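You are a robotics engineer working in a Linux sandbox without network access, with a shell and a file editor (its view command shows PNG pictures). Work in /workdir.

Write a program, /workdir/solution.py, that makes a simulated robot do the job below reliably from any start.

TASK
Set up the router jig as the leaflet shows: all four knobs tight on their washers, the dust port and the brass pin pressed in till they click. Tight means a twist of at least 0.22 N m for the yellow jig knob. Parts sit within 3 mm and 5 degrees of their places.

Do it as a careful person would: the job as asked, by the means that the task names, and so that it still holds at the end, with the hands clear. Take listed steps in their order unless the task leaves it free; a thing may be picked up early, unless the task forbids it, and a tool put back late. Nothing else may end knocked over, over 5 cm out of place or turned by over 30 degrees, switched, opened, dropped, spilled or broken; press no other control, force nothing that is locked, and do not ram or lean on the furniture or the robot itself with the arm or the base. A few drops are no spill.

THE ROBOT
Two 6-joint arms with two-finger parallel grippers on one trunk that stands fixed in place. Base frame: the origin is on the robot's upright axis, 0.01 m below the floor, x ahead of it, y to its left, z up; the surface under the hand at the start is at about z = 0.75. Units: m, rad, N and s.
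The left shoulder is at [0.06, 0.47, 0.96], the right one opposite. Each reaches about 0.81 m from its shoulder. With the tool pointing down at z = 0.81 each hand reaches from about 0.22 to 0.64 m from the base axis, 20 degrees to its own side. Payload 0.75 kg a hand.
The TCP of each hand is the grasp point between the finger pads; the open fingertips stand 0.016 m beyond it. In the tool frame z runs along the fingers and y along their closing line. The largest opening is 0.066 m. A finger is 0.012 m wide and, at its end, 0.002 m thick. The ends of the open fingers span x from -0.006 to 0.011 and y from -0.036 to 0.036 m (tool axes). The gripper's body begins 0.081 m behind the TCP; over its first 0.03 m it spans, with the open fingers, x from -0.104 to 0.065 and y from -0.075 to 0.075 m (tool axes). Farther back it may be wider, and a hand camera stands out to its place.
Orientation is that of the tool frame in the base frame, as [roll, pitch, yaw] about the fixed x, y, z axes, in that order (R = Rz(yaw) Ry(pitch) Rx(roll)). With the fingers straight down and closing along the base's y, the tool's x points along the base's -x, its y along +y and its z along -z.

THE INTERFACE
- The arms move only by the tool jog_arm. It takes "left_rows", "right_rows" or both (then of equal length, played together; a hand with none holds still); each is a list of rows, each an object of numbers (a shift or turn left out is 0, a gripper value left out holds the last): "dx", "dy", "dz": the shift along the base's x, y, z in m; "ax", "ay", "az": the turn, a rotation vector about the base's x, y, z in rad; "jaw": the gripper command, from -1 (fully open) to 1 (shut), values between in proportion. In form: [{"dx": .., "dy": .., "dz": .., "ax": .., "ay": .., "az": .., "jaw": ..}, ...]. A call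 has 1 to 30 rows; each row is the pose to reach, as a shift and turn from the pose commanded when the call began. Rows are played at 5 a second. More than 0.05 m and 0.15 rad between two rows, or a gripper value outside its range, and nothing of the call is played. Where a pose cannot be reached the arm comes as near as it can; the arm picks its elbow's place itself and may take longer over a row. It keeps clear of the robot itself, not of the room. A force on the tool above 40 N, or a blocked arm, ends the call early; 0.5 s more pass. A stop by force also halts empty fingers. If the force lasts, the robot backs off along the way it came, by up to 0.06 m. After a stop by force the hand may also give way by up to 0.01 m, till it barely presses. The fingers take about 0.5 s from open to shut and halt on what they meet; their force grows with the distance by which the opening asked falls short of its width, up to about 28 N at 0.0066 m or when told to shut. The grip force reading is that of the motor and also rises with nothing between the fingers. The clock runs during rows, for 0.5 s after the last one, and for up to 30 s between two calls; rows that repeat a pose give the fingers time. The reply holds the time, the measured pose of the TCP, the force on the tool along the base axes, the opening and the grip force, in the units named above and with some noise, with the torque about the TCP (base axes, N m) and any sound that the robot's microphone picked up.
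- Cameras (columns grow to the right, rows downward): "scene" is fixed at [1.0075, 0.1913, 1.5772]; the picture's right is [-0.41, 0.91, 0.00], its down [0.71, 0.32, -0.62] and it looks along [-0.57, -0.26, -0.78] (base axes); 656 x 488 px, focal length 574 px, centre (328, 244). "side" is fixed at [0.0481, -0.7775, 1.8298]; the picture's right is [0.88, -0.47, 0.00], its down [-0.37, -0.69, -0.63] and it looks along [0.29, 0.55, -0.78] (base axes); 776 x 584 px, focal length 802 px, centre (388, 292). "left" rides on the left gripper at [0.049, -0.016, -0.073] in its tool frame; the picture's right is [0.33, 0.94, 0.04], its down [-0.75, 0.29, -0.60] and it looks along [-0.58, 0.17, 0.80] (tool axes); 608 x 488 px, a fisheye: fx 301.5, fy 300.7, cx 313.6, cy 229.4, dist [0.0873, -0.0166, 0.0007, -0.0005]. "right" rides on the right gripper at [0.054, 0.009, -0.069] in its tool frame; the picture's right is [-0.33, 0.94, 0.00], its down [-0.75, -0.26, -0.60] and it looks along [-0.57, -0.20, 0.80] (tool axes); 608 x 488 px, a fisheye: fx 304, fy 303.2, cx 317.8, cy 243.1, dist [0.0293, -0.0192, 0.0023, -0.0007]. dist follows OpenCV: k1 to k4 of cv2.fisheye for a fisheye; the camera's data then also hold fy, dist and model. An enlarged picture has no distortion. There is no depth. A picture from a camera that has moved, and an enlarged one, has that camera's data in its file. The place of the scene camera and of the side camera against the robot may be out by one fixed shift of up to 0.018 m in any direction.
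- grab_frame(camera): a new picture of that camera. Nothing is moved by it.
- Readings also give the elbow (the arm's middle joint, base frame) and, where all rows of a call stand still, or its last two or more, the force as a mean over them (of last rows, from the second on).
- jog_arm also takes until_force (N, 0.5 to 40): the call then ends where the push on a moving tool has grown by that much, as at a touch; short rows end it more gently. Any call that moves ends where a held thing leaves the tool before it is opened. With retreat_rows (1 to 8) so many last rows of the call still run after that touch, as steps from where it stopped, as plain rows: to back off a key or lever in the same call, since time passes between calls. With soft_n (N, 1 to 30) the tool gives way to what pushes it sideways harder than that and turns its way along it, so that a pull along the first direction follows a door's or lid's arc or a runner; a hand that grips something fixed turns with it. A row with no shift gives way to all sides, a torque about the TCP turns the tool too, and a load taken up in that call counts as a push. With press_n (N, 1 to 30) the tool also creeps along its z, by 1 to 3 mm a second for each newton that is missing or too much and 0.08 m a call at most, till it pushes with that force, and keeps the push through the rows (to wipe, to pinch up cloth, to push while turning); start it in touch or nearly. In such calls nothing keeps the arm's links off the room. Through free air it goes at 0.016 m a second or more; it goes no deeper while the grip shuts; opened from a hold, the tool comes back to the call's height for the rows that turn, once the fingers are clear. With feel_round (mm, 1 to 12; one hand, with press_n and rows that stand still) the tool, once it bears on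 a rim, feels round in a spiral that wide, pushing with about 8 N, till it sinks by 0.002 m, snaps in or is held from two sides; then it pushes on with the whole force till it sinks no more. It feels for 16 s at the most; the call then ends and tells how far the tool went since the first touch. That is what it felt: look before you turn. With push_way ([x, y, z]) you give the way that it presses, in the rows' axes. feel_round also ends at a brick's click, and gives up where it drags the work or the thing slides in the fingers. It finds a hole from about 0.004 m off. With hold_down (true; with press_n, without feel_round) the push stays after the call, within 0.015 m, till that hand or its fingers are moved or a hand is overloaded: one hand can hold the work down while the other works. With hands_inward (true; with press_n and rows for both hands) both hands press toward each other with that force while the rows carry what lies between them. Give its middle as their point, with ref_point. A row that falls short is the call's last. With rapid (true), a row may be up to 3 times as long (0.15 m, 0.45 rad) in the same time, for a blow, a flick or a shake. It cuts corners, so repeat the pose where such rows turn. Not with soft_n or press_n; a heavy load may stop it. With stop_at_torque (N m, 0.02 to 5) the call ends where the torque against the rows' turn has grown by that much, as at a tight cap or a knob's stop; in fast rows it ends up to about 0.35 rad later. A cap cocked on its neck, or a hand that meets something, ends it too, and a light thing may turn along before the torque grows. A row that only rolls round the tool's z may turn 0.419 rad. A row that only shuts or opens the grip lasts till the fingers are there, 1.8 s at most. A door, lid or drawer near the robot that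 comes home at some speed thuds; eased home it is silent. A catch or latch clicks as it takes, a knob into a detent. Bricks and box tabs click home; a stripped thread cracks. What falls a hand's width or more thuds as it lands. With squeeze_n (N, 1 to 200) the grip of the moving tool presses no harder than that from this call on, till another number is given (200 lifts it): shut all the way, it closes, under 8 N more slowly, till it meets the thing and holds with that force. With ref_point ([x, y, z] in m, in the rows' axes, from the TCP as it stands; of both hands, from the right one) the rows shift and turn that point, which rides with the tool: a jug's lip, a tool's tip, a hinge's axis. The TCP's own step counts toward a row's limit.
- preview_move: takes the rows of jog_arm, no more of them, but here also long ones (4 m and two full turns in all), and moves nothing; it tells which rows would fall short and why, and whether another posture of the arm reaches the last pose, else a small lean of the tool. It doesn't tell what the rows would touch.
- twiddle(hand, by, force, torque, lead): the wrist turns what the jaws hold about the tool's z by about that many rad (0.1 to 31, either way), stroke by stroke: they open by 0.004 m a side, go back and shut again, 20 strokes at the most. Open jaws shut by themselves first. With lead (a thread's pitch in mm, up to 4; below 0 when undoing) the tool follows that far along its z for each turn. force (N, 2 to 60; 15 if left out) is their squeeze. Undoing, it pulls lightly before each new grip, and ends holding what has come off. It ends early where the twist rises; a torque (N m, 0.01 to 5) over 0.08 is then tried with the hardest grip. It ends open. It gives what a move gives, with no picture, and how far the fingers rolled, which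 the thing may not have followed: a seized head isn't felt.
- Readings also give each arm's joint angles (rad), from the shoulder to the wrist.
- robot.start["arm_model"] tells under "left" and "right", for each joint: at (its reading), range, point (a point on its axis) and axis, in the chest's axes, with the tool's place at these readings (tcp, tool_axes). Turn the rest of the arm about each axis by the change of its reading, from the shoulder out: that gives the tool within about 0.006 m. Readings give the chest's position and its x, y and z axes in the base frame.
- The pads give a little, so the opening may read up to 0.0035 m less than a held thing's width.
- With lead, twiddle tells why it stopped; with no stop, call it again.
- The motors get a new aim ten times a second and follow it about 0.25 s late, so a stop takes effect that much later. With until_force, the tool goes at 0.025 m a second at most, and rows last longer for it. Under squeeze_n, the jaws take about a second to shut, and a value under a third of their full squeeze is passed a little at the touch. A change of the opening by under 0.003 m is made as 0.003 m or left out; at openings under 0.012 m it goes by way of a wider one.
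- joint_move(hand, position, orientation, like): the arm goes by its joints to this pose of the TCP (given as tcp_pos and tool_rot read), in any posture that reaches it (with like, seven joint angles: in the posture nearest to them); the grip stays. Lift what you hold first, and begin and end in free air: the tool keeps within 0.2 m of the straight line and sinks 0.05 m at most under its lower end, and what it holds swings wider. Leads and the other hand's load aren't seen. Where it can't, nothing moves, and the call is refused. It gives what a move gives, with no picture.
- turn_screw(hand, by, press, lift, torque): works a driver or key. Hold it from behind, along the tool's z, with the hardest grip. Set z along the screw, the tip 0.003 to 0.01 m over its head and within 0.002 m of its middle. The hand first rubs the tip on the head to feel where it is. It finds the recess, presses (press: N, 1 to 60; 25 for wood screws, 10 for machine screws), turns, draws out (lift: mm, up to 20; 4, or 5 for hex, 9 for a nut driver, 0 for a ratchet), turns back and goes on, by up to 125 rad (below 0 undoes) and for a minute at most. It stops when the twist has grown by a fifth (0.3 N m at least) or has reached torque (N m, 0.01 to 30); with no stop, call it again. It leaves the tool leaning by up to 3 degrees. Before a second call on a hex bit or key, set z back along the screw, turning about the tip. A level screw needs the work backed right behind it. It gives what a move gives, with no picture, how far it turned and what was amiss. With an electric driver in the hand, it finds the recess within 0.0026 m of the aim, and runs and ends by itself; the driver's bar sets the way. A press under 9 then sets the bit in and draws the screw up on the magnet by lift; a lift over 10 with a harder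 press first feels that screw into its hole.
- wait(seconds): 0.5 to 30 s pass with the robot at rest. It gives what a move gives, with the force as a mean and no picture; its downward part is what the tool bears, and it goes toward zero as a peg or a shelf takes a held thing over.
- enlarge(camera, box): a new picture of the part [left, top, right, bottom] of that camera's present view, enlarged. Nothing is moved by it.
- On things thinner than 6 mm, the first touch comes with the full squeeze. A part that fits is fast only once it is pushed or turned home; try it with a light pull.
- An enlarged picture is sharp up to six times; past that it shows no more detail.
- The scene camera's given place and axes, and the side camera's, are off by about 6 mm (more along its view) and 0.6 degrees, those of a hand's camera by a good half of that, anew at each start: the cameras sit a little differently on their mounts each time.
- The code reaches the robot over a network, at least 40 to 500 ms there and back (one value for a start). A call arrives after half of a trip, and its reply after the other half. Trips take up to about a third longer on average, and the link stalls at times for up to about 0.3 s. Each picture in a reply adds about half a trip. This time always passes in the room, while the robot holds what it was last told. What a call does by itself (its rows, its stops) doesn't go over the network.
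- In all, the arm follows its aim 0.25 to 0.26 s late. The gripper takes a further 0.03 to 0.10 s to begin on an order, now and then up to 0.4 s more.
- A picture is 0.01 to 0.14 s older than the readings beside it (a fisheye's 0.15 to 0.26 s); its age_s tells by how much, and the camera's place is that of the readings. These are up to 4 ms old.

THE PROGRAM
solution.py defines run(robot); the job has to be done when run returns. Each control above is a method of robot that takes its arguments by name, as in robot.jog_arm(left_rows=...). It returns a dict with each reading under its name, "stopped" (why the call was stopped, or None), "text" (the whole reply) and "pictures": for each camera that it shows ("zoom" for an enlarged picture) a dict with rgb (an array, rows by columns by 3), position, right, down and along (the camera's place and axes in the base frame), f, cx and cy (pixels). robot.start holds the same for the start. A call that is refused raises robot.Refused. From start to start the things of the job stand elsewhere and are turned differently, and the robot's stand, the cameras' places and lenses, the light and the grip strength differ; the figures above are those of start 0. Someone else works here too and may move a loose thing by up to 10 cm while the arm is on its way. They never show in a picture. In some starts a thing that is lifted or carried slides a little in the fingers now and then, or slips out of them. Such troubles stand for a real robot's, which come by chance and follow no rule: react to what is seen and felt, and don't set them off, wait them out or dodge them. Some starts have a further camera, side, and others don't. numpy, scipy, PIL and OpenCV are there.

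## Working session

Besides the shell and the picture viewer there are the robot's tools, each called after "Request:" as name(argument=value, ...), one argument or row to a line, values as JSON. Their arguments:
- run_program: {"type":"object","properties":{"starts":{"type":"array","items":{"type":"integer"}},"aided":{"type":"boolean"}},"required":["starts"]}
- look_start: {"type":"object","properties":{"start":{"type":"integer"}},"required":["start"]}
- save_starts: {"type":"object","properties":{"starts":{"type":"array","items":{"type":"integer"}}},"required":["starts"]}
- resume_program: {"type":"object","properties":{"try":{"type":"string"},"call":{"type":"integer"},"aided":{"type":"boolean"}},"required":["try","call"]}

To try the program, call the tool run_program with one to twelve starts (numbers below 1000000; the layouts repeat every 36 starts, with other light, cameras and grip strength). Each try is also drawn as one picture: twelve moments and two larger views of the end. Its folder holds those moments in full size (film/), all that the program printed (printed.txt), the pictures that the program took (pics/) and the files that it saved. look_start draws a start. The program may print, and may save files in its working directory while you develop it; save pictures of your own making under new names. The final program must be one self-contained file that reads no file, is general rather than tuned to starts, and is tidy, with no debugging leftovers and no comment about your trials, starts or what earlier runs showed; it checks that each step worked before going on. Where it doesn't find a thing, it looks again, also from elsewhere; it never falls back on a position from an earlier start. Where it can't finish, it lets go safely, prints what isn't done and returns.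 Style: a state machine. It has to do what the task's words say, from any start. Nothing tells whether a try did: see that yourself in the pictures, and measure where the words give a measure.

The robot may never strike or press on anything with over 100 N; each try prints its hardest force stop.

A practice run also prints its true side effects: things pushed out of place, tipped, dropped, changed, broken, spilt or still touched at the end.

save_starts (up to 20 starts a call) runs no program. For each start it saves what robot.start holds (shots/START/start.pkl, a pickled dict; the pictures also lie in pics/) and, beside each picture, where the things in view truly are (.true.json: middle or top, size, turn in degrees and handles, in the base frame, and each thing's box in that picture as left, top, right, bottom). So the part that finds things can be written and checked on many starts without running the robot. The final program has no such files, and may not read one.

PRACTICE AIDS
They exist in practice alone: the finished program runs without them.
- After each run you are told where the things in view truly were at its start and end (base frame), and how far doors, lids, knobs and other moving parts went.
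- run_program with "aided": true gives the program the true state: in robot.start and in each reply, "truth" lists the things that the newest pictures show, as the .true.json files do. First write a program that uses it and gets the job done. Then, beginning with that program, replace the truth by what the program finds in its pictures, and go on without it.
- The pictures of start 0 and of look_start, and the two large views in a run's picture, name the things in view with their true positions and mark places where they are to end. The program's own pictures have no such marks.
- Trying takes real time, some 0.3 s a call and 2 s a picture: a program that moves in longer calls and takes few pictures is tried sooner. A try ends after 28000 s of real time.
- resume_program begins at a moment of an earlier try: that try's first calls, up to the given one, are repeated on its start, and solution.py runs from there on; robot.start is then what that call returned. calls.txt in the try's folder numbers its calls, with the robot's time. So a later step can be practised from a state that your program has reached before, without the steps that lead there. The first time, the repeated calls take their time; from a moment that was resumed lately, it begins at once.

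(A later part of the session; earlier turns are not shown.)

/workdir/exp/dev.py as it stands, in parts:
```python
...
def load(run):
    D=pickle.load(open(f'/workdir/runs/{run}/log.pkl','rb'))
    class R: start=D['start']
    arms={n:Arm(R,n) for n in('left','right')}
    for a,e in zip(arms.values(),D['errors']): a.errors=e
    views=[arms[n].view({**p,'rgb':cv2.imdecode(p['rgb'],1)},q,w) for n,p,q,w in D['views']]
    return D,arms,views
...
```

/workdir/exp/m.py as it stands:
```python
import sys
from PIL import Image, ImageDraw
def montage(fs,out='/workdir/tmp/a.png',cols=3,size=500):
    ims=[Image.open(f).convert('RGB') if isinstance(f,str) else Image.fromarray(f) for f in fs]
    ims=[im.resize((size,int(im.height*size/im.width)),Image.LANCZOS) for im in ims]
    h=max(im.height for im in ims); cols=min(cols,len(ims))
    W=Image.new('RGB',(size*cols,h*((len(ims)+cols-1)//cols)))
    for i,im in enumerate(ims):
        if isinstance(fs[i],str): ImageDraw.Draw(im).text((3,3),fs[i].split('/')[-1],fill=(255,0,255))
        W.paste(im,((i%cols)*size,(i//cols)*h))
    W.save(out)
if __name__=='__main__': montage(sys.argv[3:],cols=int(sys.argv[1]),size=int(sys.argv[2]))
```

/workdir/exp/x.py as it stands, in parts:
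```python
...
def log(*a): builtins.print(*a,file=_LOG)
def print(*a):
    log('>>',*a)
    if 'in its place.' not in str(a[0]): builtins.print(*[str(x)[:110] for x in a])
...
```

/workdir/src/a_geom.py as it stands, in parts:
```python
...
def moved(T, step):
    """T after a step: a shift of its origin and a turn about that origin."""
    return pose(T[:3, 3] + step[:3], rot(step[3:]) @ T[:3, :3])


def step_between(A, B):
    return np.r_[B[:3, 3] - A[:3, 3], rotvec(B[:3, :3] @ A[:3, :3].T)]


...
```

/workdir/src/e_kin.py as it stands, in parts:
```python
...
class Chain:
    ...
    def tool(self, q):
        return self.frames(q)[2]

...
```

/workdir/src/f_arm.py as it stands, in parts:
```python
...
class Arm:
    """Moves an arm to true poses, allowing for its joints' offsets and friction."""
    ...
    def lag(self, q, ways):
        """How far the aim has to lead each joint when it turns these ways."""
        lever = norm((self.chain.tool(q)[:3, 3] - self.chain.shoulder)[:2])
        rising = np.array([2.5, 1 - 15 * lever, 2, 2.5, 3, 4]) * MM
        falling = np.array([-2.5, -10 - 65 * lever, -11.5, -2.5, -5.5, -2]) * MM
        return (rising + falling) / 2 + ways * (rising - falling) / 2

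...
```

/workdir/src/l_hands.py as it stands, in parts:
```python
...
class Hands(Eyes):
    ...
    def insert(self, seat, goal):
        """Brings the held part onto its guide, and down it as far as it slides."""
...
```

```bash
cd /workdir && cat exp/x.py exp/skip.py exp/sum.py exp/build.sh; cat tmp/o.py; nproc; free -g
```

```text
# ---- dev wrapper: logs to log.txt / pickles, overlays to seeNNN.jpg
import pickle, os, time, traceback, builtins
np.set_printoptions(suppress=True,precision=1,linewidth=170)
_LOG=open('log.txt','w',buffering=1); CALLS=[]; VIEWS=[]; CAL={}; NPIC=[0]; NCALL=[0]; _T0=time.time()
def log(*a): builtins.print(*a,file=_LOG)
def print(*a):
    log('>>',*a)
    if 'in its place.' not in str(a[0]): builtins.print(*[str(x)[:110] for x in a])
def pack(v):
    a,p,q,w=v.source
    return (a.name,{**p,'rgb':cv2.imencode('.jpg',p['rgb'],[1,95])[1]},q,w)
def overlay(view,shape,T,hiding):
    NPIC[0]+=1; img=view.rgb.copy()
    for u in view.project(apply(T,visible_outline(shape,T,view,8,hiding)[0])): cv2.circle(img,(int(u[0]*16),int(u[1]*16)),16,(255,0,255),-1,cv2.LINE_AA,4)
    cv2.imwrite(f'see{NPIC[0]:03d}.jpg',img[...,::-1],[1,70]); return NPIC[0]
def after(owner,name):
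    def deco(fn):
        old=getattr(owner,name) if owner else globals()[name]
        def new(*a,**k):
            r=old(*a,**k); fn(r,*a,**k); return r
        setattr(owner,name,new) if owner else globals().__setitem__(name,new)
    return deco
JOB=[None]
def kname(shape): return next((k.name for k in PARTS if JOB[0].site.shape(k) is shape),'jig')
@after(None,'match')
def _(fit,shape,guesses,view,prior,radius,hiding):
    n=overlay(view,shape,fit.T,hiding); d=step_between(guesses[0],fit.T)*1e3
    log(f'   #{n} {kname(shape)} sup={fit.support:.2f}/{fit.weakest:.2f} n={fit.points} d={d[:3]} {d[3:].round()}')
    if fit.support<.68: VIEWS.append(('match',pack(view),n,kname(shape),guesses,fit.T,hiding.planes))
@after(None,'tint_match')
def _(r,kind,shape,T,view,hiding):
    n=overlay(view,shape,T,hiding); f=refine(shape,T,[view],ON_TABLE,3,hiding); VIEWS.append(('identify',pack(view),n,kind.name,T,hiding.planes))
    log(f'   #{n} id {kind.name} sup={f.support:.2f} tint={r:.2f} at={T[:3,3]*1e3} tilt={tilt_of(T)/DEG:.0f} h={JOB[0].site.grounded(kind,T,view.eye)[1]*1e3:.1f}')
@after(Eyes,'identify')
def _(r,self,kind,T): log('     ->',round(r[0],2))
@after(None,'candidates')
def _(r,kind,shape,view,centre,*a):
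    if not hasattr(view,'logged'): view.logged=1; VIEWS.append(('scan',pack(view),centre))
    if kind is not BASE: log('   cand',len(VIEWS),kind.name,[round(float(s),2) for s,_ in r])
@after(Eyes,'offset')
def _(r,self,seat,T): log('    offset',r*1e3,'tilt',round(tilt_of(T)*1e3),'F',self.arm.reply[self.arm.name+'_wrist_force'])
@after(Calibration,'solve')
def _(r,self):
    log('cal',self.scale,r[:3,3]*1e3,heading(r[:,0])/DEG,[len(s) for s in self.sightings.values()],len(self.mounts),*[a.errors*1e3 for a in self.arms])
    CAL.update(scale=self.scale,base=r,errors=[a.errors for a in self.arms],sightings=list(self.sightings.values()),mounts=[self.mounts.get(a) for a in self.arms])
@after(None,'find_board')
def _(r,*a): log('board',round(r.support,2),r.T[:3,3]*1e3,heading(r.T[:,0])/DEG); CAL['board']=r.T
@after(Arm,'trim')
def _(r,self,goal,point,tol=0,tries=0):
    if tries>3: log('    trim',(apply(self.tool,point)-apply(goal,point))*1e3,step_between(goal,self.tool)[3:].round(3)*1e3,'call',NCALL[0])
@after(Arm,'jog')
def _(r,self,steps,opening=None,**o):
    R=self.reply; n=self.name; extra=[l for l in R['text'].split('\n') if not l.startswith(('left_','right_','chest','clock','left joints','right joints','stops so far'))]
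    CALLS.append((NCALL[0],n,None if self.aim is None else self.aim.copy(),np.array(steps[-1]),self.reading,R[n+'_wrist_force'],R[n+'_moment'],self.width,o,extra))
    if o or not r or opening==0 or 'heard' in R['text']: log(f'    jog{NCALL[0]}',o or '',f'q6={self.reading[5]:.2f} w={self.width*1e3:.1f} g={R[n+"_grasp_force"]}','F',R[n+'_wrist_force'],'M',R[n+'_moment'],extra)
@after(Arm,'push')
def _(r,self,line,point,force): log('    push',force,'F',self.reply[self.name+'_wrist_force'],'tip',(apply(self.tool,point)-apply(line,point))*1e3,'lean',round(angle_between(line[:3,2],-EZ)/DEG))
@after(Hands,'pull')
def _(r,self,arm,tools): log('    base now',place_of(self.site.base)*[1e3,1e3,1/DEG])
@after(Mover,'plan')
def _(r,self): log('    mover from',self.start*[1e3,1e3,1/DEG],[(p.seat.spot[:2],(p.places[-1]*[1e3,1e3,1/DEG]).round().tolist()) for p in r[0]],[p.kind.name for p in r[1]])
@after(Job,'plan')
def _(r,self,parts,seat=None,keep_off=()):
    m=self.move; log('    plan',parts[0].kind.name,'seat' if seat else 'park',*([m.arm.name,round(m.cost,1),'at',m.T[:3,3]*1e3,'lean',round(angle_between((m.T@m.grasp)[:3,2],-EZ)/DEG),'open',round(m.opening*1e3)] if r else ['NONE']))
@after(Planner,'destination')
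def _(r,self,arm,grasp,**k): log('    dest',*([r[2],r[0][:3,3]*1e3,'lean',round(angle_between((r[0]@grasp)[:3,2],-EZ)/DEG),'cam',round((r[0]@grasp)[2,0],1)] if r else ['NONE']))
def _state(name):
    old=getattr(Job,name)
    def new(self):
        log(f'{name.upper()} {self.seat.kind.name if self.seat else ""} call={NCALL[0]} real={time.time()-_T0:.0f} cpu={time.process_time():.0f}')
        snapshot(self,name)
        try: r=old(self)
        except (Setback,self.robot.Refused): raise
        except Exception as e:
            log(traceback.format_exc()); raise Setback('CRASH '+repr(e))
        return State.FINISH if STOP(self,name) and r is not State.END else r
    setattr(Job,name,new)
for _s in State:
    if _s is not State.END: _state(_s.name.lower())
class _P(pickle.Pickler):
    def persistent_id(s,o):
        if isinstance(o,Kind): return 'g:'+next(k for k,v in globals().items() if v is o)
        if isinstance(o,type) and globals().get(o.__name__) is o: return 'g:'+o.__name__
        if isinstance(o,_Count): return 'robot'
class _U(pickle.Unpickler):
    def persistent_load(s,p): return s.robot if p=='robot' else globals()[p[2:]]
import gzip
def snapshot(job,name):
    for a in job.arms: a.reply={k:v for k,v in a.reply.items() if k not in('pictures','truth')}; a.lens={**a.lens,'rgb':None}
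    with gzip.open(f'state{NCALL[0]}.pkl','wb',1) as f: _P(f).dump((job,name,CAL,START[0]))
START=[None]; RESUME=None
def STOP(job,name): return False
class _Count:
    def __init__(s,r): s.r=r
    def __getattr__(s,n):
        v=getattr(s.r,n)
        if n in('start','Refused'): return v
        NCALL[0]+=1; return v
def MAIN(job,name): job.run(State[name.upper()])
def run(robot):
    if RESUME:
        u=_U(gzip.open(f'/workdir/runs/{RESUME[0]}/state{RESUME[1]}.pkl')); u.robot=_Count(robot); JOB[0],name,cal,START[0]=u.load(); CAL.update(cal); NCALL[0]=RESUME[1]
    else:
        st=START[0]={k:v for k,v in robot.start.items() if k!='truth'}; st['pictures']={k:{**p,'rgb':None} for k,p in st['pictures'].items()}
        JOB[0],name=Job(_Count(robot)),'calibrate'
    try: MAIN(JOB[0],name)
    finally:
        pickle.dump(dict(calls=CALLS,views=VIEWS,start=START[0],**CAL),open('log.pkl','wb'))
        builtins.print(f'real {time.time()-_T0:.0f} cpu {time.process_time():.0f}')

# dev: skip seats
S_=int(os.getcwd().split('start')[-1])
ONLY={}
@after(Job,'calibrate')
def _(r,self):
    if S_ in ONLY:
        for k,s in enumerate(self.site.seats): s.done=k not in ONLY[S_]
@after(Job,'recover')
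def _(r,self):
    if self.seat and self.seat.setbacks>5 and not self.hands.part:
        print('SKIP',self.seat.kind.name); gone=[self.seat]
        for s in self.site.seats:
            if s is self.seat or s.under in gone: s.done=True; gone.append(s)
"python3 exp/sum.py RUN [from to] : one line per state"
import sys,re
L=open(f'/workdir/runs/{sys.argv[1]}/log.txt').read().split('\n')
if len(sys.argv)>2:
    a,b=int(sys.argv[2]),int(sys.argv[3]); on=False
    for l in L:
        m=re.match(r'[A-Z]+ .*call=(\d+)',l)
        if m: on=a<=int(m[1])<b
        if on and (len(sys.argv)<5 or re.search(sys.argv[4],l) or m or l.startswith('>>')): print(re.sub(r'\[ ','[',re.sub(r' +',' ',l)).replace(' ]',']').replace(',','')[:170])
else:
    out=[];last=None
    for l in L:
        m=re.match(r'([A-Z]+) (.*) call=(\d+) real=(\d+)',l)
        if m and m[1]!='CHOOSE':
            if m[2]!=last: out.append(f'\n[{m[2][-5:]} t={m[4]}]'); last=m[2]
            out.append(m[1][:3].lower()+m[3])
        elif l.startswith('>> The'): out.append('OK')
        elif l.startswith('>>'): out.append('!')
    print(' '.join(out))
#!/bin/bash
# usage: exp/build.sh [extra files...]  -> solution.py
cd /workdir; cat src/*.py "$@" > solution.py; python3 -m py_compile solution.py && wc -l solution.py
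ONLY={9:[3,9,13-2],14:[4,8,12],6:[1,2,5,9]}; ONLY[9]=[3,7,11]
2
               total        used        free      shared  buff/cache   available
Mem:               3           0           3           0           0           3
Swap:              0           0           0
```

```bash
cd /workdir && cat exp/dev.py | head -70; cat > tmp/drift.py <<'E'
import sys; sys.path.insert(0,'/workdir/exp')
from dev import *
import pickle
run=sys.argv[1]
L=pickle.load(open(f'/workdir/runs/{run}/log.pkl','rb'))
class R: start=L['start']
arms={n:Arm(R,n) for n in('left','right')}
np.set_printoptions(suppress=True,precision=0,linewidth=170)
for name in ('left','right'):
    a=arms[name]; last=np.zeros(6); print(name)
    rows=[]
    for c in L['calls']:
        if c[1]!=name or c[2] is None: continue
        T=moved(a.chain.tool(c[2]),c[3]); q=c[4]
        d=step_between(a.chain.tool(q+a.lag(q,0)),T)*1e3
        rows.append((c[0],d))
    for k in range(0,len(rows),25):
        print(rows[k][0],np.median([r[1] for r in rows[k:k+25]],axis=0))
E
python3 tmp/drift.py 013_start3
```

```text
import glob,pickle,sys,time
for _f in sorted(glob.glob('/workdir/src/*.py')): exec(compile(open(_f).read(),_f,'exec'),globals())
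sys.path.insert(0,'/workdir/exp')
from m import montage
np.set_printoptions(suppress=True,precision=2,linewidth=170)
TRUTH=pickle.load(open('/workdir/tmp/truth.pkl','rb'))
def tr(s,name): return [t for t in TRUTH[s%36] if name in t['name']]
def camT(p):
    u,_,vt=np.linalg.svd(np.c_[p['right'],p['down'],p['along']]); return pose(p['position'],u@vt)
def draw(view,items,img=None):
    img=view.rgb.copy() if img is None else img
    for it in items:
        sh,T=it[:2]; col=it[2] if len(it)>2 else (255,0,255)
        pts,_,_=visible_outline(sh,T,view,5)
        for u in view.project(apply(T,pts)): cv2.circle(img,(int(u[0]*16),int(u[1]*16)),16,col,-1,cv2.LINE_AA,4)
    return img
def bundle(make,P,free,obs,iters=3,prior=None,verbose=True):
    "obs: list of [view,T,(hiding)]; P: dict of params; refines P[free] and poses, via edge offsets"
    for it in range(iters):
        sh=make(P); k=len(free); S=np.eye(k)*4; b=np.zeros(k); rms=[]
        alt=[]
        for n in free:
            Q=dict(P);Q[n]+=0.02; alt.append(make(Q))
        for o in obs:
            v=o[0]; f=refine(sh,o[1],[v],doubt(.02,.2),7,hiding=o[2] if len(o)>2 else None); o[1]=T=f.T
            pts,d,w=visible_outline(sh,T,v,3,o[2] if len(o)>2 else None)
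            # edge index of each point
            a,bb=sh.edges[:,:3],sh.edges[:,3:6]; ab=bb-a
            t=np.clip(((pts[:,None]-a)*ab).sum(2)/((ab*ab).sum(1)+1e-18),0,1); e=np.linalg.norm(pts[:,None]-a-t[...,None]*ab,axis=2).argmin(1); t=t[np.arange(len(e)),e]
            W=apply(T,pts);px=v.project(W);nn=v.normals(W,d@T[:3,:3].T)
            off,st=edges_near(v,px,nn,6,1.0); wd=2.5 if it<iters-2 else 1.2
            vo=st*np.exp(-.5*(off/wd)**2); j=vo.argmax(1); r=off[np.arange(len(j)),j]; w=vo.max(1)*w
            J=v.slopes(W,nn,T[:3,3])
            Jp=np.array([((v.project(apply(T,s2.edges[e,:3]*(1-t[:,None])+s2.edges[e,3:6]*t[:,None]))-px)*nn).sum(1)/0.02 for s2 in alt]).T
            A=J.T@(J*w[:,None])+doubt(.05,.5);B=J.T@(Jp*w[:,None]);C=Jp.T@(Jp*w[:,None])
            Ai=np.linalg.inv(A); S+=C-B.T@Ai@B; b+=Jp.T@(w*r)-B.T@Ai@(J.T@(w*r)); rms.append((np.sqrt((w*r*r).sum()/w.sum()),f.support))
        dp=np.linalg.solve(S,b)
        for n,x in zip(free,dp): P[n]+=x
    if verbose: print(np.mean(rms,0),' '.join(f"{n}={P[n]:.2f}({s:.2f})" for n,s in zip(free,np.sqrt(np.diag(np.linalg.inv(S))))))
    return P
def load(run):
    D=pickle.load(open(f'/workdir/runs/{run}/log.pkl','rb'))
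    class R: start=D['start']
    arms={n:Arm(R,n) for n in('left','right')}
    for a,e in zip(arms.values(),D['errors']): a.errors=e
    views=[arms[n].view({**p,'rgb':cv2.imdecode(p['rgb'],1)},q,w) for n,p,q,w in D['views']]
    return D,arms,views
KINDS={'pin':PIN,'port':PORT,'fence':FENCE,'comb':COMB,'washer':WASHER,'knob':KNOB}
def truth_site(s,flip=(0,0)):
    b=tr(s,'base')[0]; bd=tr(s,'board')[0]; sc=bd['size'][0]/.84; z=b['foot_top_z'][0]
    site=Site(sc,flat([*bd['centre'][:2],z],bd['yaw']*DEG),flat([*b['centre'][:2],z+.022*sc],b['yaw']*DEG))
    for n,k in KINDS.items():
        for t in tr(s,n):
            R=spin(EZ,t['yaw']*DEG)
            if k in(PIN,PORT): R=R@spin(EZ,np.pi*flip[0])@k.lies[0]
            T=pose(rotation=R); site.loose.append(Part(k,shifted(T,t['centre']-site.middle(k,T))))
    return site
def dummy_arms():
    class R: start=pickle.load(open('/workdir/shots/0/start.pkl','rb'))
    return [Arm(R,n) for n in('left','right')]
def load2(run):
    D=pickle.load(open(f'/workdir/runs/{run}/log.pkl','rb'))
    class R: start=D['start']
    arms={n:Arm(R,n) for n in('left','right')}
    for a,e in zip(arms.values(),D.get('errors',[])): a.errors=e
    D['arms']=arms
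    D['view']=lambda pk: arms[pk[0]].view({**pk[1],'rgb':cv2.imdecode(pk[1]['rgb'],1)},pk[2],pk[3])
    return D
left
2 [-1.  1.  4. -6. -7. -0.]
114 [ 0.  0. -4.  2.  4. -0.]
176 [ -3.   3. -16.  21.  17.   1.]
211 [  1.  -1.  14. -14. -13.  -1.]
252 [-1. -1.  5. -5. -5. -7.]
317 [-1.  1. -8.  5. 10.  0.]
441 [-1. -0. -0.  2. -1. -1.]
467 [-0.  1. -6. -2.  9. -2.]
499 [ -1.   2. -13.  19.   9.  -2.]
533 [ -1.   1. -11.   9.  12.   1.]
577 [-0.  1.  2. -2. -6. -3.]
719 [-0.  0.  0. -1. -1. -4.]
837 [  0.   2.  14.  -7. -18.   0.]
871 [-2.  1. -7.  3.  6. -0.]
965 [-0.  0.  2. -4. -5. -2.]
1044 [-2.  0. -8.  8. 14. -1.]
1082 [-1.  2. -3.  3. -1.  2.]
2282 [  1.   1.  17.  -3. -18.   3.]
2311 [ -1.  -2.  18.   0. -15.   2.]
2341 [-2.  1. -6. 23. 18.  3.]
2371 [ -1.   0.  13.  -2. -13.   0.]
2401 [-2.  1. -5. 21. 16.  2.]
2432 [-2. -0. -2. 12.  7. -2.]
2460 [-1. -1. 13. -0. -8. -0.]
2489 [-2. -0. -5.  8. 13. -0.]
2518 [-2.  0. -5. 11. 11.  2.]
2547 [ -2.  -2.  10.  -3. -12.  -0.]
2760 [ -1.  -4.  16.  -2. -12.  -3.]
2789 [ -3.  -4.  13.  -5. -10.  -3.]
2818 [ -2.  -4.  14.  -6. -11.  -2.]
2849 [-3. -2. -5. 17.  5. -3.]
2878 [-4. -2.  7. -4. -5. -2.]
2908 [ -2.  -3.  15.  -3. -10.  -1.]
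2937 [ -3.  -4.  14.  -1. -11.  -3.]
2966 [ -2.  -5.  15.  -6. -12.  -3.]
2995 [-1. -0.  4. -5. -6. -1.]
3100 [ 0.  0. -0. -0.  4.  2.]
right
5 [-1. -0.  4.  6. -5.  0.]
100 [-0.  1.  0.  1.  2. -1.]
149 [-5.  1. -5. -4.  8. -3.]
395 [-4.  2.  8.  2. -8. -3.]
589 [-3.  2.  2.  1. -4. -1.]
693 [-4.  2. -3.  1. -3. -1.]
822 [-5.  3. -1.  2.  2. -5.]
1021 [ -5.   3.   8.  12. -24. -10.]
1111 [ -6.   2.  16.  23. -26.  -9.]
1142 [ -6.   3.  15.  23. -20.  -8.]
1171 [ -6.   2.  12.  20. -17.  -8.]
1201 [ -6.   2.  13.  22. -20. -13.]
1230 [ -7.   4.   8.  20. -16.  -4.]
1263 [ -6.   4.  14.  26. -18.  -9.]
1292 [ -5.   4.  14.  31. -25.  -7.]
1321 [ -6.   4.  11.  26. -17.  -7.]
1351 [ -5.   4.  12.  27. -18.  -8.]
1381 [ -6.   4.   9.  19. -16.  -7.]
1414 [ -6.   5.  14.  27. -19.  -7.]
1444 [ -6.   4.  11.  25. -17.  -9.]
1473 [ -6.   5.  11.  29. -17.  -6.]
1502 [ -6.   4.  10.  29. -16.  -7.]
1531 [ -6.   3.   8.  22. -13.  -6.]
1559 [ -5.   4.   8.  24. -12.  -8.]
1590 [ -6.   4.  12.  24. -17. -10.]
1621 [ -6.   5.  12.  29. -17.  -5.]
1650 [ -6.   4.  10.  28. -12.  -6.]
1679 [-6.  2.  4. 17. -7. -5.]
1710 [ -5.   3.   7.  16. -19.  -9.]
1741 [ -5.   3.   8.  19. -12.  -7.]
1770 [ -6.   4.  13.  27. -22.  -5.]
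1800 [ -5.   4.  13.  27. -20.  -5.]
1829 [ -4.   4.  13.  24. -18.  -7.]
1860 [ -6.   2.  15.  12. -24.  -4.]
1894 [ -5.   3.  10.  -5. -17.  -1.]
1924 [ -6.   5.  14.  25. -20.  -0.]
1955 [ -6.   2.   4.  17. -14.  -8.]
1987 [ -4.   3.  15.  25. -18.  -7.]
2019 [ -1.  -1.  -8. -13.  10.   1.]
2054 [-0.  1. -9. -7. 11.  1.]
2086 [  0.   0.  10.   8. -11.   1.]
2119 [-1. -0. -8. -8. 13. -3.]
2149 [ 0. -1. -6. -6.  9. -3.]
2178 [  1.   1.  13.  14. -15.  -2.]
2207 [  1.   1.   9.  12. -11.  -2.]
2240 [-1.  1.  9.  4. -7. -1.]
2574 [-3.  1. 14. 11. -2. -4.]
2604 [-4.  1. 14. 13.  4. -4.]
2635 [-3.  1. 12. 10. -1. -4.]
2664 [-3.  1.  7.  5.  1. -4.]
2693 [-3.  2. 12.  8. -2. -3.]
2727 [-2.  1. -1. -1. -0. -0.]
```

```bash
cd /workdir && cat src/g_room.py src/h_site.py src/j_plan.py
```

```text
# ---------------------------------------------------------------- clearance, travel and viewpoints

PLATFORM = lattice((-0.2, 0.19), (-0.62, 0.62), (0.875,))
SPAN = 0.595


@functools.lru_cache(maxsize=None)
def hand_points(opening_mm):
    """Points on the gripper in groups, each with the room it needs beside and below it."""
    def outlines(levels, count):
        points = []
        for z, side in itertools.product(levels, (1, -1)):
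            a, _, b, _ = finger_section(z, opening_mm * MM, side)
            points.append(lattice(np.linspace(a[0], b[0], count), (a[1], b[1]), (z,)))
        return np.concatenate(points) * MM

    body = lattice(np.linspace(-100, 62, 6), np.linspace(-70, 70, 5), (-81,))
    back = np.r_[lattice((-100, 0, 62), (-70, 0, 70), (-111,)), lattice((-50, 50), (-50, 50), (-160, -220))]
    camera = lattice((42, 64), (-28, 0, 28), (-60,))
    return [(outlines((TIP, 12, 6, 0), 3), 2, 0.8), (outlines((-8, -16, -26, -38, -52, -66), 4), 5, 3),
            (np.r_[body, back, camera] * MM, 16, 6)]


class Relief:
    """The height of everything that stands on the table, seen from above."""

    CELL, CORNER, SIZE = 2 * MM, np.array([-0.05, -0.9]), (500, 900)

    def __init__(self, floor, clouds):
        heights = np.full(self.SIZE, floor, np.float32)
        for cloud in sorted(clouds, key=lambda c: c[:, 2].max()):
            outline = cv2.convexHull(((cloud[:, :2] - self.CORNER) / self.CELL * 8).astype(np.int32)[:, ::-1].copy())
            cv2.fillConvexPoly(heights, outline, float(cloud[:, 2].max()), shift=3)
        self.layers = {0: heights}

    def height(self, points, beside=0):
        """The greatest height within so many millimetres of each point."""
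        if beside not in self.layers:
            size = 2 * round(beside * MM / self.CELL) + 1
            self.layers[beside] = cv2.dilate(self.layers[0], cv2.getStructuringElement(cv2.MORPH_ELLIPSE, (size, size)))
        cells = np.clip(np.rint((points[..., :2] - self.CORNER) / self.CELL).astype(int), 0, np.array(self.SIZE) - 1)
        return self.layers[beside][cells[..., 0], cells[..., 1]]

    def room(self, tools, opening, load=None, wider=0):
        """How far a gripper, and its load, could sink from each of these poses."""
        groups = hand_points(round(opening / MM)) + ([] if load is None else [(load, 4, 0)])
        room = np.full(len(tools), np.inf)
        for points, beside, below in groups:
            for part in np.array_split(np.arange(len(tools)), len(tools) // 1000 + 1):
                world = apply(tools[part], points)
                spare = (world[..., 2] - self.height(world, beside + wider)).min(-1) - below * MM
                room[part] = np.minimum(room[part], spare)
        return room


def raised(arm, T, rise):
    """T higher by rise, and drawn in as far as the arm needs to get there."""
    wrist = T[..., :3, 3] - T[..., :3, 2] * WRIST + EZ * rise - arm.chain.shoulder
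    out = wrist * [1, 1, 0]
    excess = np.maximum(1 - np.sqrt(np.maximum(SPAN ** 2 - wrist[..., 2] ** 2, 0.01)) / lengths(out), 0)
    return shifted(T, EZ * rise - out * excess[..., None])


def travel(arm, goal, relief, load=None, opening=None):
    """Takes the tool to the goal over whatever lies between, and no higher than needed."""
    start, widest = arm.tool, max(arm.width, opening or 0)
    routes = []
    for rise in np.arange(0, 0.3, 0.015):
        height = min(start[2, 3], goal[2, 3]) + rise
        ends = [[raised(arm, T, h) for h in np.arange(0.015, height - T[2, 3] + 1e-6, 0.015)] for T in (start, goal)]
        up, down = (arm.joints(np.array([T] + more)) for T, more in zip((start, goal), ends))
        up[0] = arm.reading
        count = int(np.max(np.abs(down[-1] - up[-1]) / [0.02, 0.02, 0.025, 0.06, 0.06, 0.08])) + 2
        across = np.linspace(up[-1], down[-1], count)
        path = np.r_[up[:-1], across, down[-2::-1]]
        if np.isnan(path).any() or (path[:, 4] > HIGHEST[4] + 0.08).any():
            continue
        tools = arm.chain.tool(across + arm.offsets)
        away = np.minimum(*(lengths(tools[:, :2, 3] - T[:2, 3]) + 0.1 * np.abs(across - q).max(1)
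                            for T, q in ((start, up[0]), (goal, down[0]))))
        near = relief.room(tools, widest, load)
        far = relief.room(tools, widest, load, wider=12) - 0.015
        routes.append((min(np.where(away < 0.015, near, far).min(), 0), -rise, np.r_[up[1:-1], across[::3], down[::-1]]))
        if routes[-1][0] == 0:
            break
    if not routes or max(r[0] for r in routes) < -0.012:
        raise Setback(f"no free way for the {arm.name} arm")
    path = max(routes, key=lambda r: r[:2])[2]
    last = np.linspace(path[-2], path[-1], 4)[1:]
    arm.follow(np.r_[path[:-1], last], opening)


def viewpoints(arm, targets, distances, relief, load=None):
    """Free poses from which the hand's camera faces the targets, and the share of them that each shows."""
    centre, mount = targets.mean(0), arm.mount
    outward = heading(centre - arm.chain.shoulder)
    turn, lean, swing, distance = lattice(np.arange(12) * 30 * DEG, np.array([-15, 0, 15, 30, 42]) * DEG,
                                          np.array([-20, 0, 20]) * DEG, distances).T
    rotations = spin(EZ, outward) @ spin(EX, swing) @ spin(EY, -lean) @ spin(EZ, turn) @ DOWN
    spot = mount[:3, 3] + distance[:, None] * unit([-0.3, 0, 1])
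    tools = pose(centre - (rotations @ spot[..., None])[..., 0], rotations)
    tools = tools[arm.reaches(tools, 0.06)]
    tools = tools[relief.room(tools, WIDEST, load, wider=12) > 0.015]
    local = (targets - tools[:, None, :3, 3]) @ tools[:, :3, :3]
    spots = arm.pixels(apply(inv(mount), local))
    shown = ((spots > arm.field[0] + 10) & (spots < arm.field[1] - 10)).all(-1)
    shown &= ~finger_shape(WIDEST).solids.hide(mount[:3, 3], local.reshape(-1, 3)).reshape(shown.shape)
    steepness = unit((tools @ mount)[:, :3, 3] - centre)[:, 2]
    return tools, shown.mean(1) * np.clip((steepness - 0.45) / 0.3, 0, 1)

# ---------------------------------------------------------------- what is known of the table

def backdrop(front, points=np.zeros((0, 3))):
    """A stepped slope that stands for the leaflet and all else behind the front line and these points."""
    clouds = []
    for y in np.arange(-0.75, 0.75, 0.03):
        foot = np.max(points[:, 0] + 0.02 - 0.3 * np.maximum(np.abs(points[:, 1] - y) - 0.05, 0),
                      initial=front[0, 3] + 0.045 + (front[1, 3] - y) * front[1, 0])
        for z in (0.02, 0.05, 0.09, 0.13, 0.18, 0.23, 0.29):
            clouds.append(lattice((foot + 0.5 * (z - 0.02), 1.1), (y - 0.016, y + 0.016), (front[2, 3] + z,)))
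    return clouds


class Site:
    """Where the board, the base and the parts are believed to be."""

    def __init__(self, scale, board, base):
        self.scale, self.board, self.base = scale, board, base
        self.unit = scale * MM
        self.seats = seats_in_order()
        self.loose = []
        self.trodden = np.zeros((0, 3))
        self.jigs = {}
        self.tread(BASE, base)

    @property
    def table(self):
        return self.board[2, 3] - BOARD_HEIGHT * self.unit

    def shape(self, kind):
        return shape_of(kind, self.scale)

    def goal(self, seat):
        return self.base @ pose(np.array(seat.spot) * self.unit)

    def middle(self, kind, T):
        corners = self.shape(kind).corners
        return apply(T, (corners.min(0) + corners.max(0)) / 2)

    def missing(self, kind):
        """How many parts of this kind are neither on the jig nor known to lie anywhere."""
        return sum(s.kind is kind and not s.part for s in self.seats) - sum(p.kind is kind for p in self.loose)

    def tread(self, kind, T):
        """Notes that the room where this thing stands is not part of the backdrop."""
        self.trodden = np.r_[self.trodden, apply(T, self.shape(kind).corners)]

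    def set_base(self, T):
        self.base = flat(np.r_[T[:2, 3], self.base[2, 3]], heading(T[:, 0]))

    def jig(self):
        """The shape of the base with the fence and the combs that are on it."""
        mounted = tuple(seat for seat in self.seats if seat.part and seat.kind.sides == 1)
        if mounted not in self.jigs:
            self.jigs[mounted] = base_shape(self.scale)
            for seat in mounted:
                self.jigs[mounted].include(self.shape(seat.kind), seat.spot, 0.5)
        return self.jigs[mounted]

    def bodies(self, without=()):
        """The kind and the pose of everything on the board."""
        bodies = [(part.kind, part.T) for part in self.loose if part not in without]
        if BASE not in without:
            bodies += [(BASE, self.base)]
        for seat in self.seats:
            if seat.part and seat not in without:
                bodies += [(seat.kind, self.goal(seat) @ flat((0, 0, 0), turn * DEG))
                           for turn in ((0, 30) if seat.kind is KNOB else (0,))]
        return bodies

    def solids(self, without=()):
        return sum((self.shape(kind).solids.at(T, 1.0 * MM) for kind, T in self.bodies(without)), Solids())

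    def clouds(self, without=()):
        """The corners of the convex bodies of everything on the board, its holders included."""
        holders = [apply(self.board, cloud) for cloud in self.shape(BOARD).clouds[1:]]
        return holders + [apply(T, cloud) for kind, T in self.bodies(without) for cloud in self.shape(kind).clouds]

    def odds(self, variety):
        """Where a part is to be looked for: on the board, less so around it, and not where something else is."""
        def around(margin):
            return apply(self.board, slab + np.sign(slab) * [margin, margin, 0])

        slab = self.shape(BOARD).clouds[0]
        taken = [lattice((-0.2, 0.19), (-0.7, 0.7), (0.83, 0.875)), lattice((-0.2, 0.2), (-0.9, 0.9), (self.table,)),
                 apply(self.base, ring(circle(17, BIT_HOLE), 0) * self.unit), *self.clouds([BASE] if variety else [])]
        return [(around(1), 0), (around(0.11 + 0.05 * variety), 0.75), (around(0.01), 1)] + [(c, 0) for c in taken]

    def add(self, kind, T):
        """Notes a part that was found, unless something known is in its place."""
        if self.missing(kind) and (self.solids().gap(apply(T, self.shape(kind).inner)) < 0).mean() < 0.15:
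            self.loose.append(Part(kind, T))
            self.tread(kind, T)

    def relief(self, without=(), inset=0.0):
        slab = self.shape(BOARD).clouds[0]
        away = self.board[:3, 1] * np.sign(self.board[0, 1])
        front = flat(self.board[:3, 3] + away * slab[:, 1].max(), heading(away))
        slab = apply(self.board, slab - np.sign(slab) * [inset, inset, 0])
        return Relief(self.table, [slab, PLATFORM] + self.clouds(without) + backdrop(front, self.trodden))

    def grounded(self, kind, T, eye, without=()):
        """T slid along the line of sight till the part rests on what is under it, and how far it had to sink."""
        points = apply(T, self.shape(kind).points)
        heights = self.relief(without, inset=4 * MM).height(points)
        gaps = points[:, 2] - np.where(heights > points[:, 2] + 7 * MM, self.table, heights)
        sight = unit(self.middle(kind, T) - eye)
        return shifted(T, sight * np.clip(gaps.min(), -7 * MM, 7 * MM) / max(-sight[2], 0.5)), gaps.min()



# ---------------------------------------------------------------- choosing grasps and places

HOP = 6.0
FINGER_GAPS = ((5.5 * MM, 0.0), (2.8 * MM, 2.0))


def alike(T, sides):
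    """The poses that differ from T only by a turn that leaves the part looking the same."""
    return T @ flat((0, 0, 0), np.arange(sides) * 2 * np.pi / sides)


def settled(kind, T):
    """A round part that lies on its side is turned so that its x points up."""
    if kind.sides == ROUND and abs(T[2, 2]) < 0.97:
        return T @ flat((0, 0, 0), heading(T[2, :2]))
    return T


def tool_costs(arm, tools, width, relief, rise=0.0, most_lean=58 * DEG):
    """How awkward each tool pose is, infinite where it can't be taken, and the opening to come with."""
    shape, tools = tools.shape[:-2], tools.reshape(-1, 4, 4)
    costs, openings = np.full(len(tools), np.inf), np.zeros(len(tools))
    wrists = lengths(tools[:, :3, 3] - tools[:, :3, 2] * WRIST - arm.chain.shoulder)
    index = np.flatnonzero((-tools[:, 2, 2] >= np.cos(most_lean)) & (np.abs(tools[:, 2, 1]) < 0.3) & (wrists < 0.61))
    q = arm.joints(np.array([tools[index], shifted(tools[index], EZ * (rise + 8 * MM))]))
    margin = np.minimum(q - LOWEST, HIGHEST - q).min((0, 2))
    index, q, margin = index[margin > 0], q[0, margin > 0], margin[margin > 0]
    base = (1.5 * (1 - tools[index, 2, 2] ** 2) + 6 * np.abs(tools[index, 2, 1]) + 3 * np.exp(-margin / 0.07)
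            + 0.1 * np.abs(q[:, 3]) + 0.05 * np.abs(q[:, 5]))
    for gap, extra in FINGER_GAPS:
        opening = min(width + 2 * gap, WIDEST)
        todo = costs[index] > base + extra
        room = relief.room(tools[index[todo]], opening)
        cost = np.where(room > -2 * MM, base[todo] + extra + np.maximum(-room, 0) / MM, np.inf)
        better = cost < costs[index[todo]]
        costs[index[todo][better]], openings[index[todo][better]] = cost[better], opening
    return costs.reshape(shape), openings.reshape(shape)


def pressing(site, arms, spot, opening):
    """The arm, the tool's pose and the point of its tips with which to press on a spot, as upright as can be."""
    lean, yaw = lattice(np.array([0, -6, 6, -10, 10, -14, 14, -18, 18, -24, 24, -30, 30]) * DEG, np.arange(24) * 15 * DEG).T
    rotations = spin(EZ, yaw) @ spin(EY, lean) @ DOWN
    points = np.array([np.mean(TIP_EDGE), 0, TIP]) * MM + np.sign(rotations[:, 2, :1].round(3)) * EX * 4.5 * MM
    tools = pose(spot - (rotations @ points[..., None])[..., 0], rotations)
    costs = np.array([tool_costs(arm, shifted(tools, EZ * 8 * MM), opening, site.relief(), 0.005)[0] for arm in arms])
    a, k = np.unravel_index((costs + 6 * np.abs(lean)).argmin(), costs.shape)
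    if np.isinf(costs[a, k]):
        raise Setback("no arm can press there")
    return arms[a], tools[k], points[k]


@dataclass
class Move:
    """A grasp of one arm on a part, with the part's pose as it will be in the shut fingers."""
    cost: float
    arm: Arm
    T: np.ndarray
    grasp: np.ndarray
    opening: float
    width: float


class Planner:
    """Finds how a part gets to its seat, or out of the way, with as few put-downs as can be."""

    def __init__(self, site, arms, part, seat=None, keep_off=()):
        self.site, self.arms, self.part, self.seat, self.kind = site, arms, part, seat, part.kind
        self.keep_off = list(keep_off)
        self.relief = site.relief(without=[part])
        self.grasps, self.widths, self.extra = grasps_of(self.kind, site.scale)

    def costs(self, arm, poses, grasps=None, **limits):
        """The costs and the openings by pose and grasp."""
        tools = poses[..., None, :, :] @ (self.grasps if grasps is None else grasps)
        costs, openings = tool_costs(arm, tools, self.widths.max(), self.relief, **limits)
        return costs + (self.extra if grasps is None else 0), openings

    def seating(self, arm, grasps=None):
        goals = alike(self.site.goal(self.seat), self.kind.sides)
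        if self.kind is KNOB:
            goals = alike(self.site.goal(self.seat), ROUND)
            tops = shifted(goals, EZ * self.seat.depth * self.site.unit)
            costs, openings = self.costs(arm, tops, grasps, most_lean=4 * DEG)
            if grasps is not None:
                costs += 0.3 * np.nan_to_num(arm.chain.side * arm.joints(tops[:, None] @ grasps)[..., 5] + np.pi)
            return goals, (costs, openings)
        return goals, self.costs(arm, goals, grasps, rise=self.seat.depth * self.site.unit)

    def rests(self):
        """Free level places on the board, each as a group of equal poses, and their costs."""
        site, kind, shape = self.site, self.kind, self.site.shape(self.kind)
        upright, rest = kind.lies[0][2, 2] > 0.9, lying(shape, kind.lies[0], np.zeros(3))
        turns = 1 if upright and kind.sides > 1 else 24 if kind is FENCE else 12
        step = 0.015 if kind is FENCE else 0.025 if turns == 1 else 0.035
        x, y, yaw = lattice(np.arange(-0.39, 0.391, step), np.arange(-0.135, 0.14, step), np.arange(turns) / turns).T
        poses = site.board @ flat(np.c_[x, y, 0 * x] * site.scale, yaw * 2 * np.pi) @ rest
        probes = shape.points[::max(1, len(shape.points) // 80)]
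        core = apply(poses, site.middle(kind, np.eye(4)) * 0.3 + probes * (0.7 if kind is FENCE else 1.0))
        level_ = site.board[2, 3]
        inside = (np.abs(apply(inv(site.board), core.reshape(-1, 3))[:, :2]) < np.array([412, 157]) * site.unit).all(1)
        poses = poses[inside.reshape(core.shape[:2]).all(1)]
        points = apply(poses, probes)
        banned = Relief(0, self.keep_off)
        free = [(self.relief.height(points, gap).max(1) < level_ + MM) & (banned.height(points, gap).max(1) == 0)
                for gap in (8, 20)]
        costs = (1.5 * ~free[1] + 2 * lengths(poses[:, :2, 3] - self.part.T[:2, 3]))[free[0]]
        poses = poses[free[0]]
        if len(poses) > 500:
            chosen = np.random.default_rng(self.part.failures).permutation(len(poses))[:500]
            poses, costs = poses[chosen], costs[chosen]
        return poses[:, None] @ alike(np.eye(4), ROUND if turns == 1 else 1), costs

    def onward(self):
        """What is left to pay from each resting place, and from each arm's each grasp if it is put down."""
        poses, place_costs = self.rests
        if not len(poses):
            return place_costs, [np.full(len(self.grasps), np.inf) for _ in self.arms]
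        tables = [self.costs(arm, poses)[0].min(1) for arm in self.arms]
        direct = [self.seating(arm)[1][0].min(0) for arm in self.arms] if self.seat else None
        left, by_grasp = place_costs, direct
        for _ in range(3 if self.seat else 1):
            if self.seat:
                left = place_costs + HOP + np.min([(t + g).min(1) for t, g in zip(tables, by_grasp)], axis=0)
            via = [(table + left[:, None]).min(0) for table in tables]
            by_grasp = np.minimum(direct, via) if self.seat else via
        return left, via

    def picks(self, T):
        """The ways to take the part up from T, the best first."""
        poses = alike(settled(self.kind, T), self.kind.sides)
        if self.kind.sides == 1:
            middle = self.site.middle(self.kind, T)
            poses = np.array([turned(T, spin(T[:3, 0], angle * DEG), middle) for angle in (0, -6, 6, -11, 11)])
        starts = [self.costs(arm, poses) for arm in self.arms]
        rests = [self.seating(arm)[1][0].min(0) if self.seat else np.inf for arm in self.arms]
        if min((costs + rest).min() for (costs, _), rest in zip(starts, rests)) > HOP + 2:
            rests = [np.minimum(rest, via) for rest, via in zip(rests, self.onward[1])]
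        moves = []
        for arm, (costs, openings), rest in zip(self.arms, starts, rests):
            totals = costs + rest
            for v, g in zip(*np.unravel_index(np.argsort(totals, axis=None)[:40], totals.shape)):
                if np.isfinite(totals[v, g]):
                    moves.append(Move(totals[v, g], arm, poses[v], self.grasps[g], openings[v, g], self.widths[g]))
        return sorted(moves, key=lambda move: move.cost)

    def destination(self, arm, grasp, allow_seat=True):
        """Where to take the part that is held so: its pose, the opening to leave with, and whether it is the seat."""
        best = (np.inf, None, None, False)
        if self.seat and allow_seat:
            goals, (costs, openings) = self.seating(arm, grasp[None])
            best = (costs.min(), goals[costs.argmin()], openings.flat[costs.argmin()], True)
        if best[0] > HOP + 2 and len(self.rests[0]):
            poses = self.rests[0]
            costs, openings = self.costs(arm, poses, grasp[None])
            costs = costs[..., 0] + np.minimum(self.onward[0], 60 + self.rests[1])[:, None]
            k = np.unravel_index(costs.argmin(), costs.shape)
            best = min(best, (costs[k], poses[k], openings[k][0], False), key=lambda option: option[0])
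        return best[1:] if np.isfinite(best[0]) else None
```

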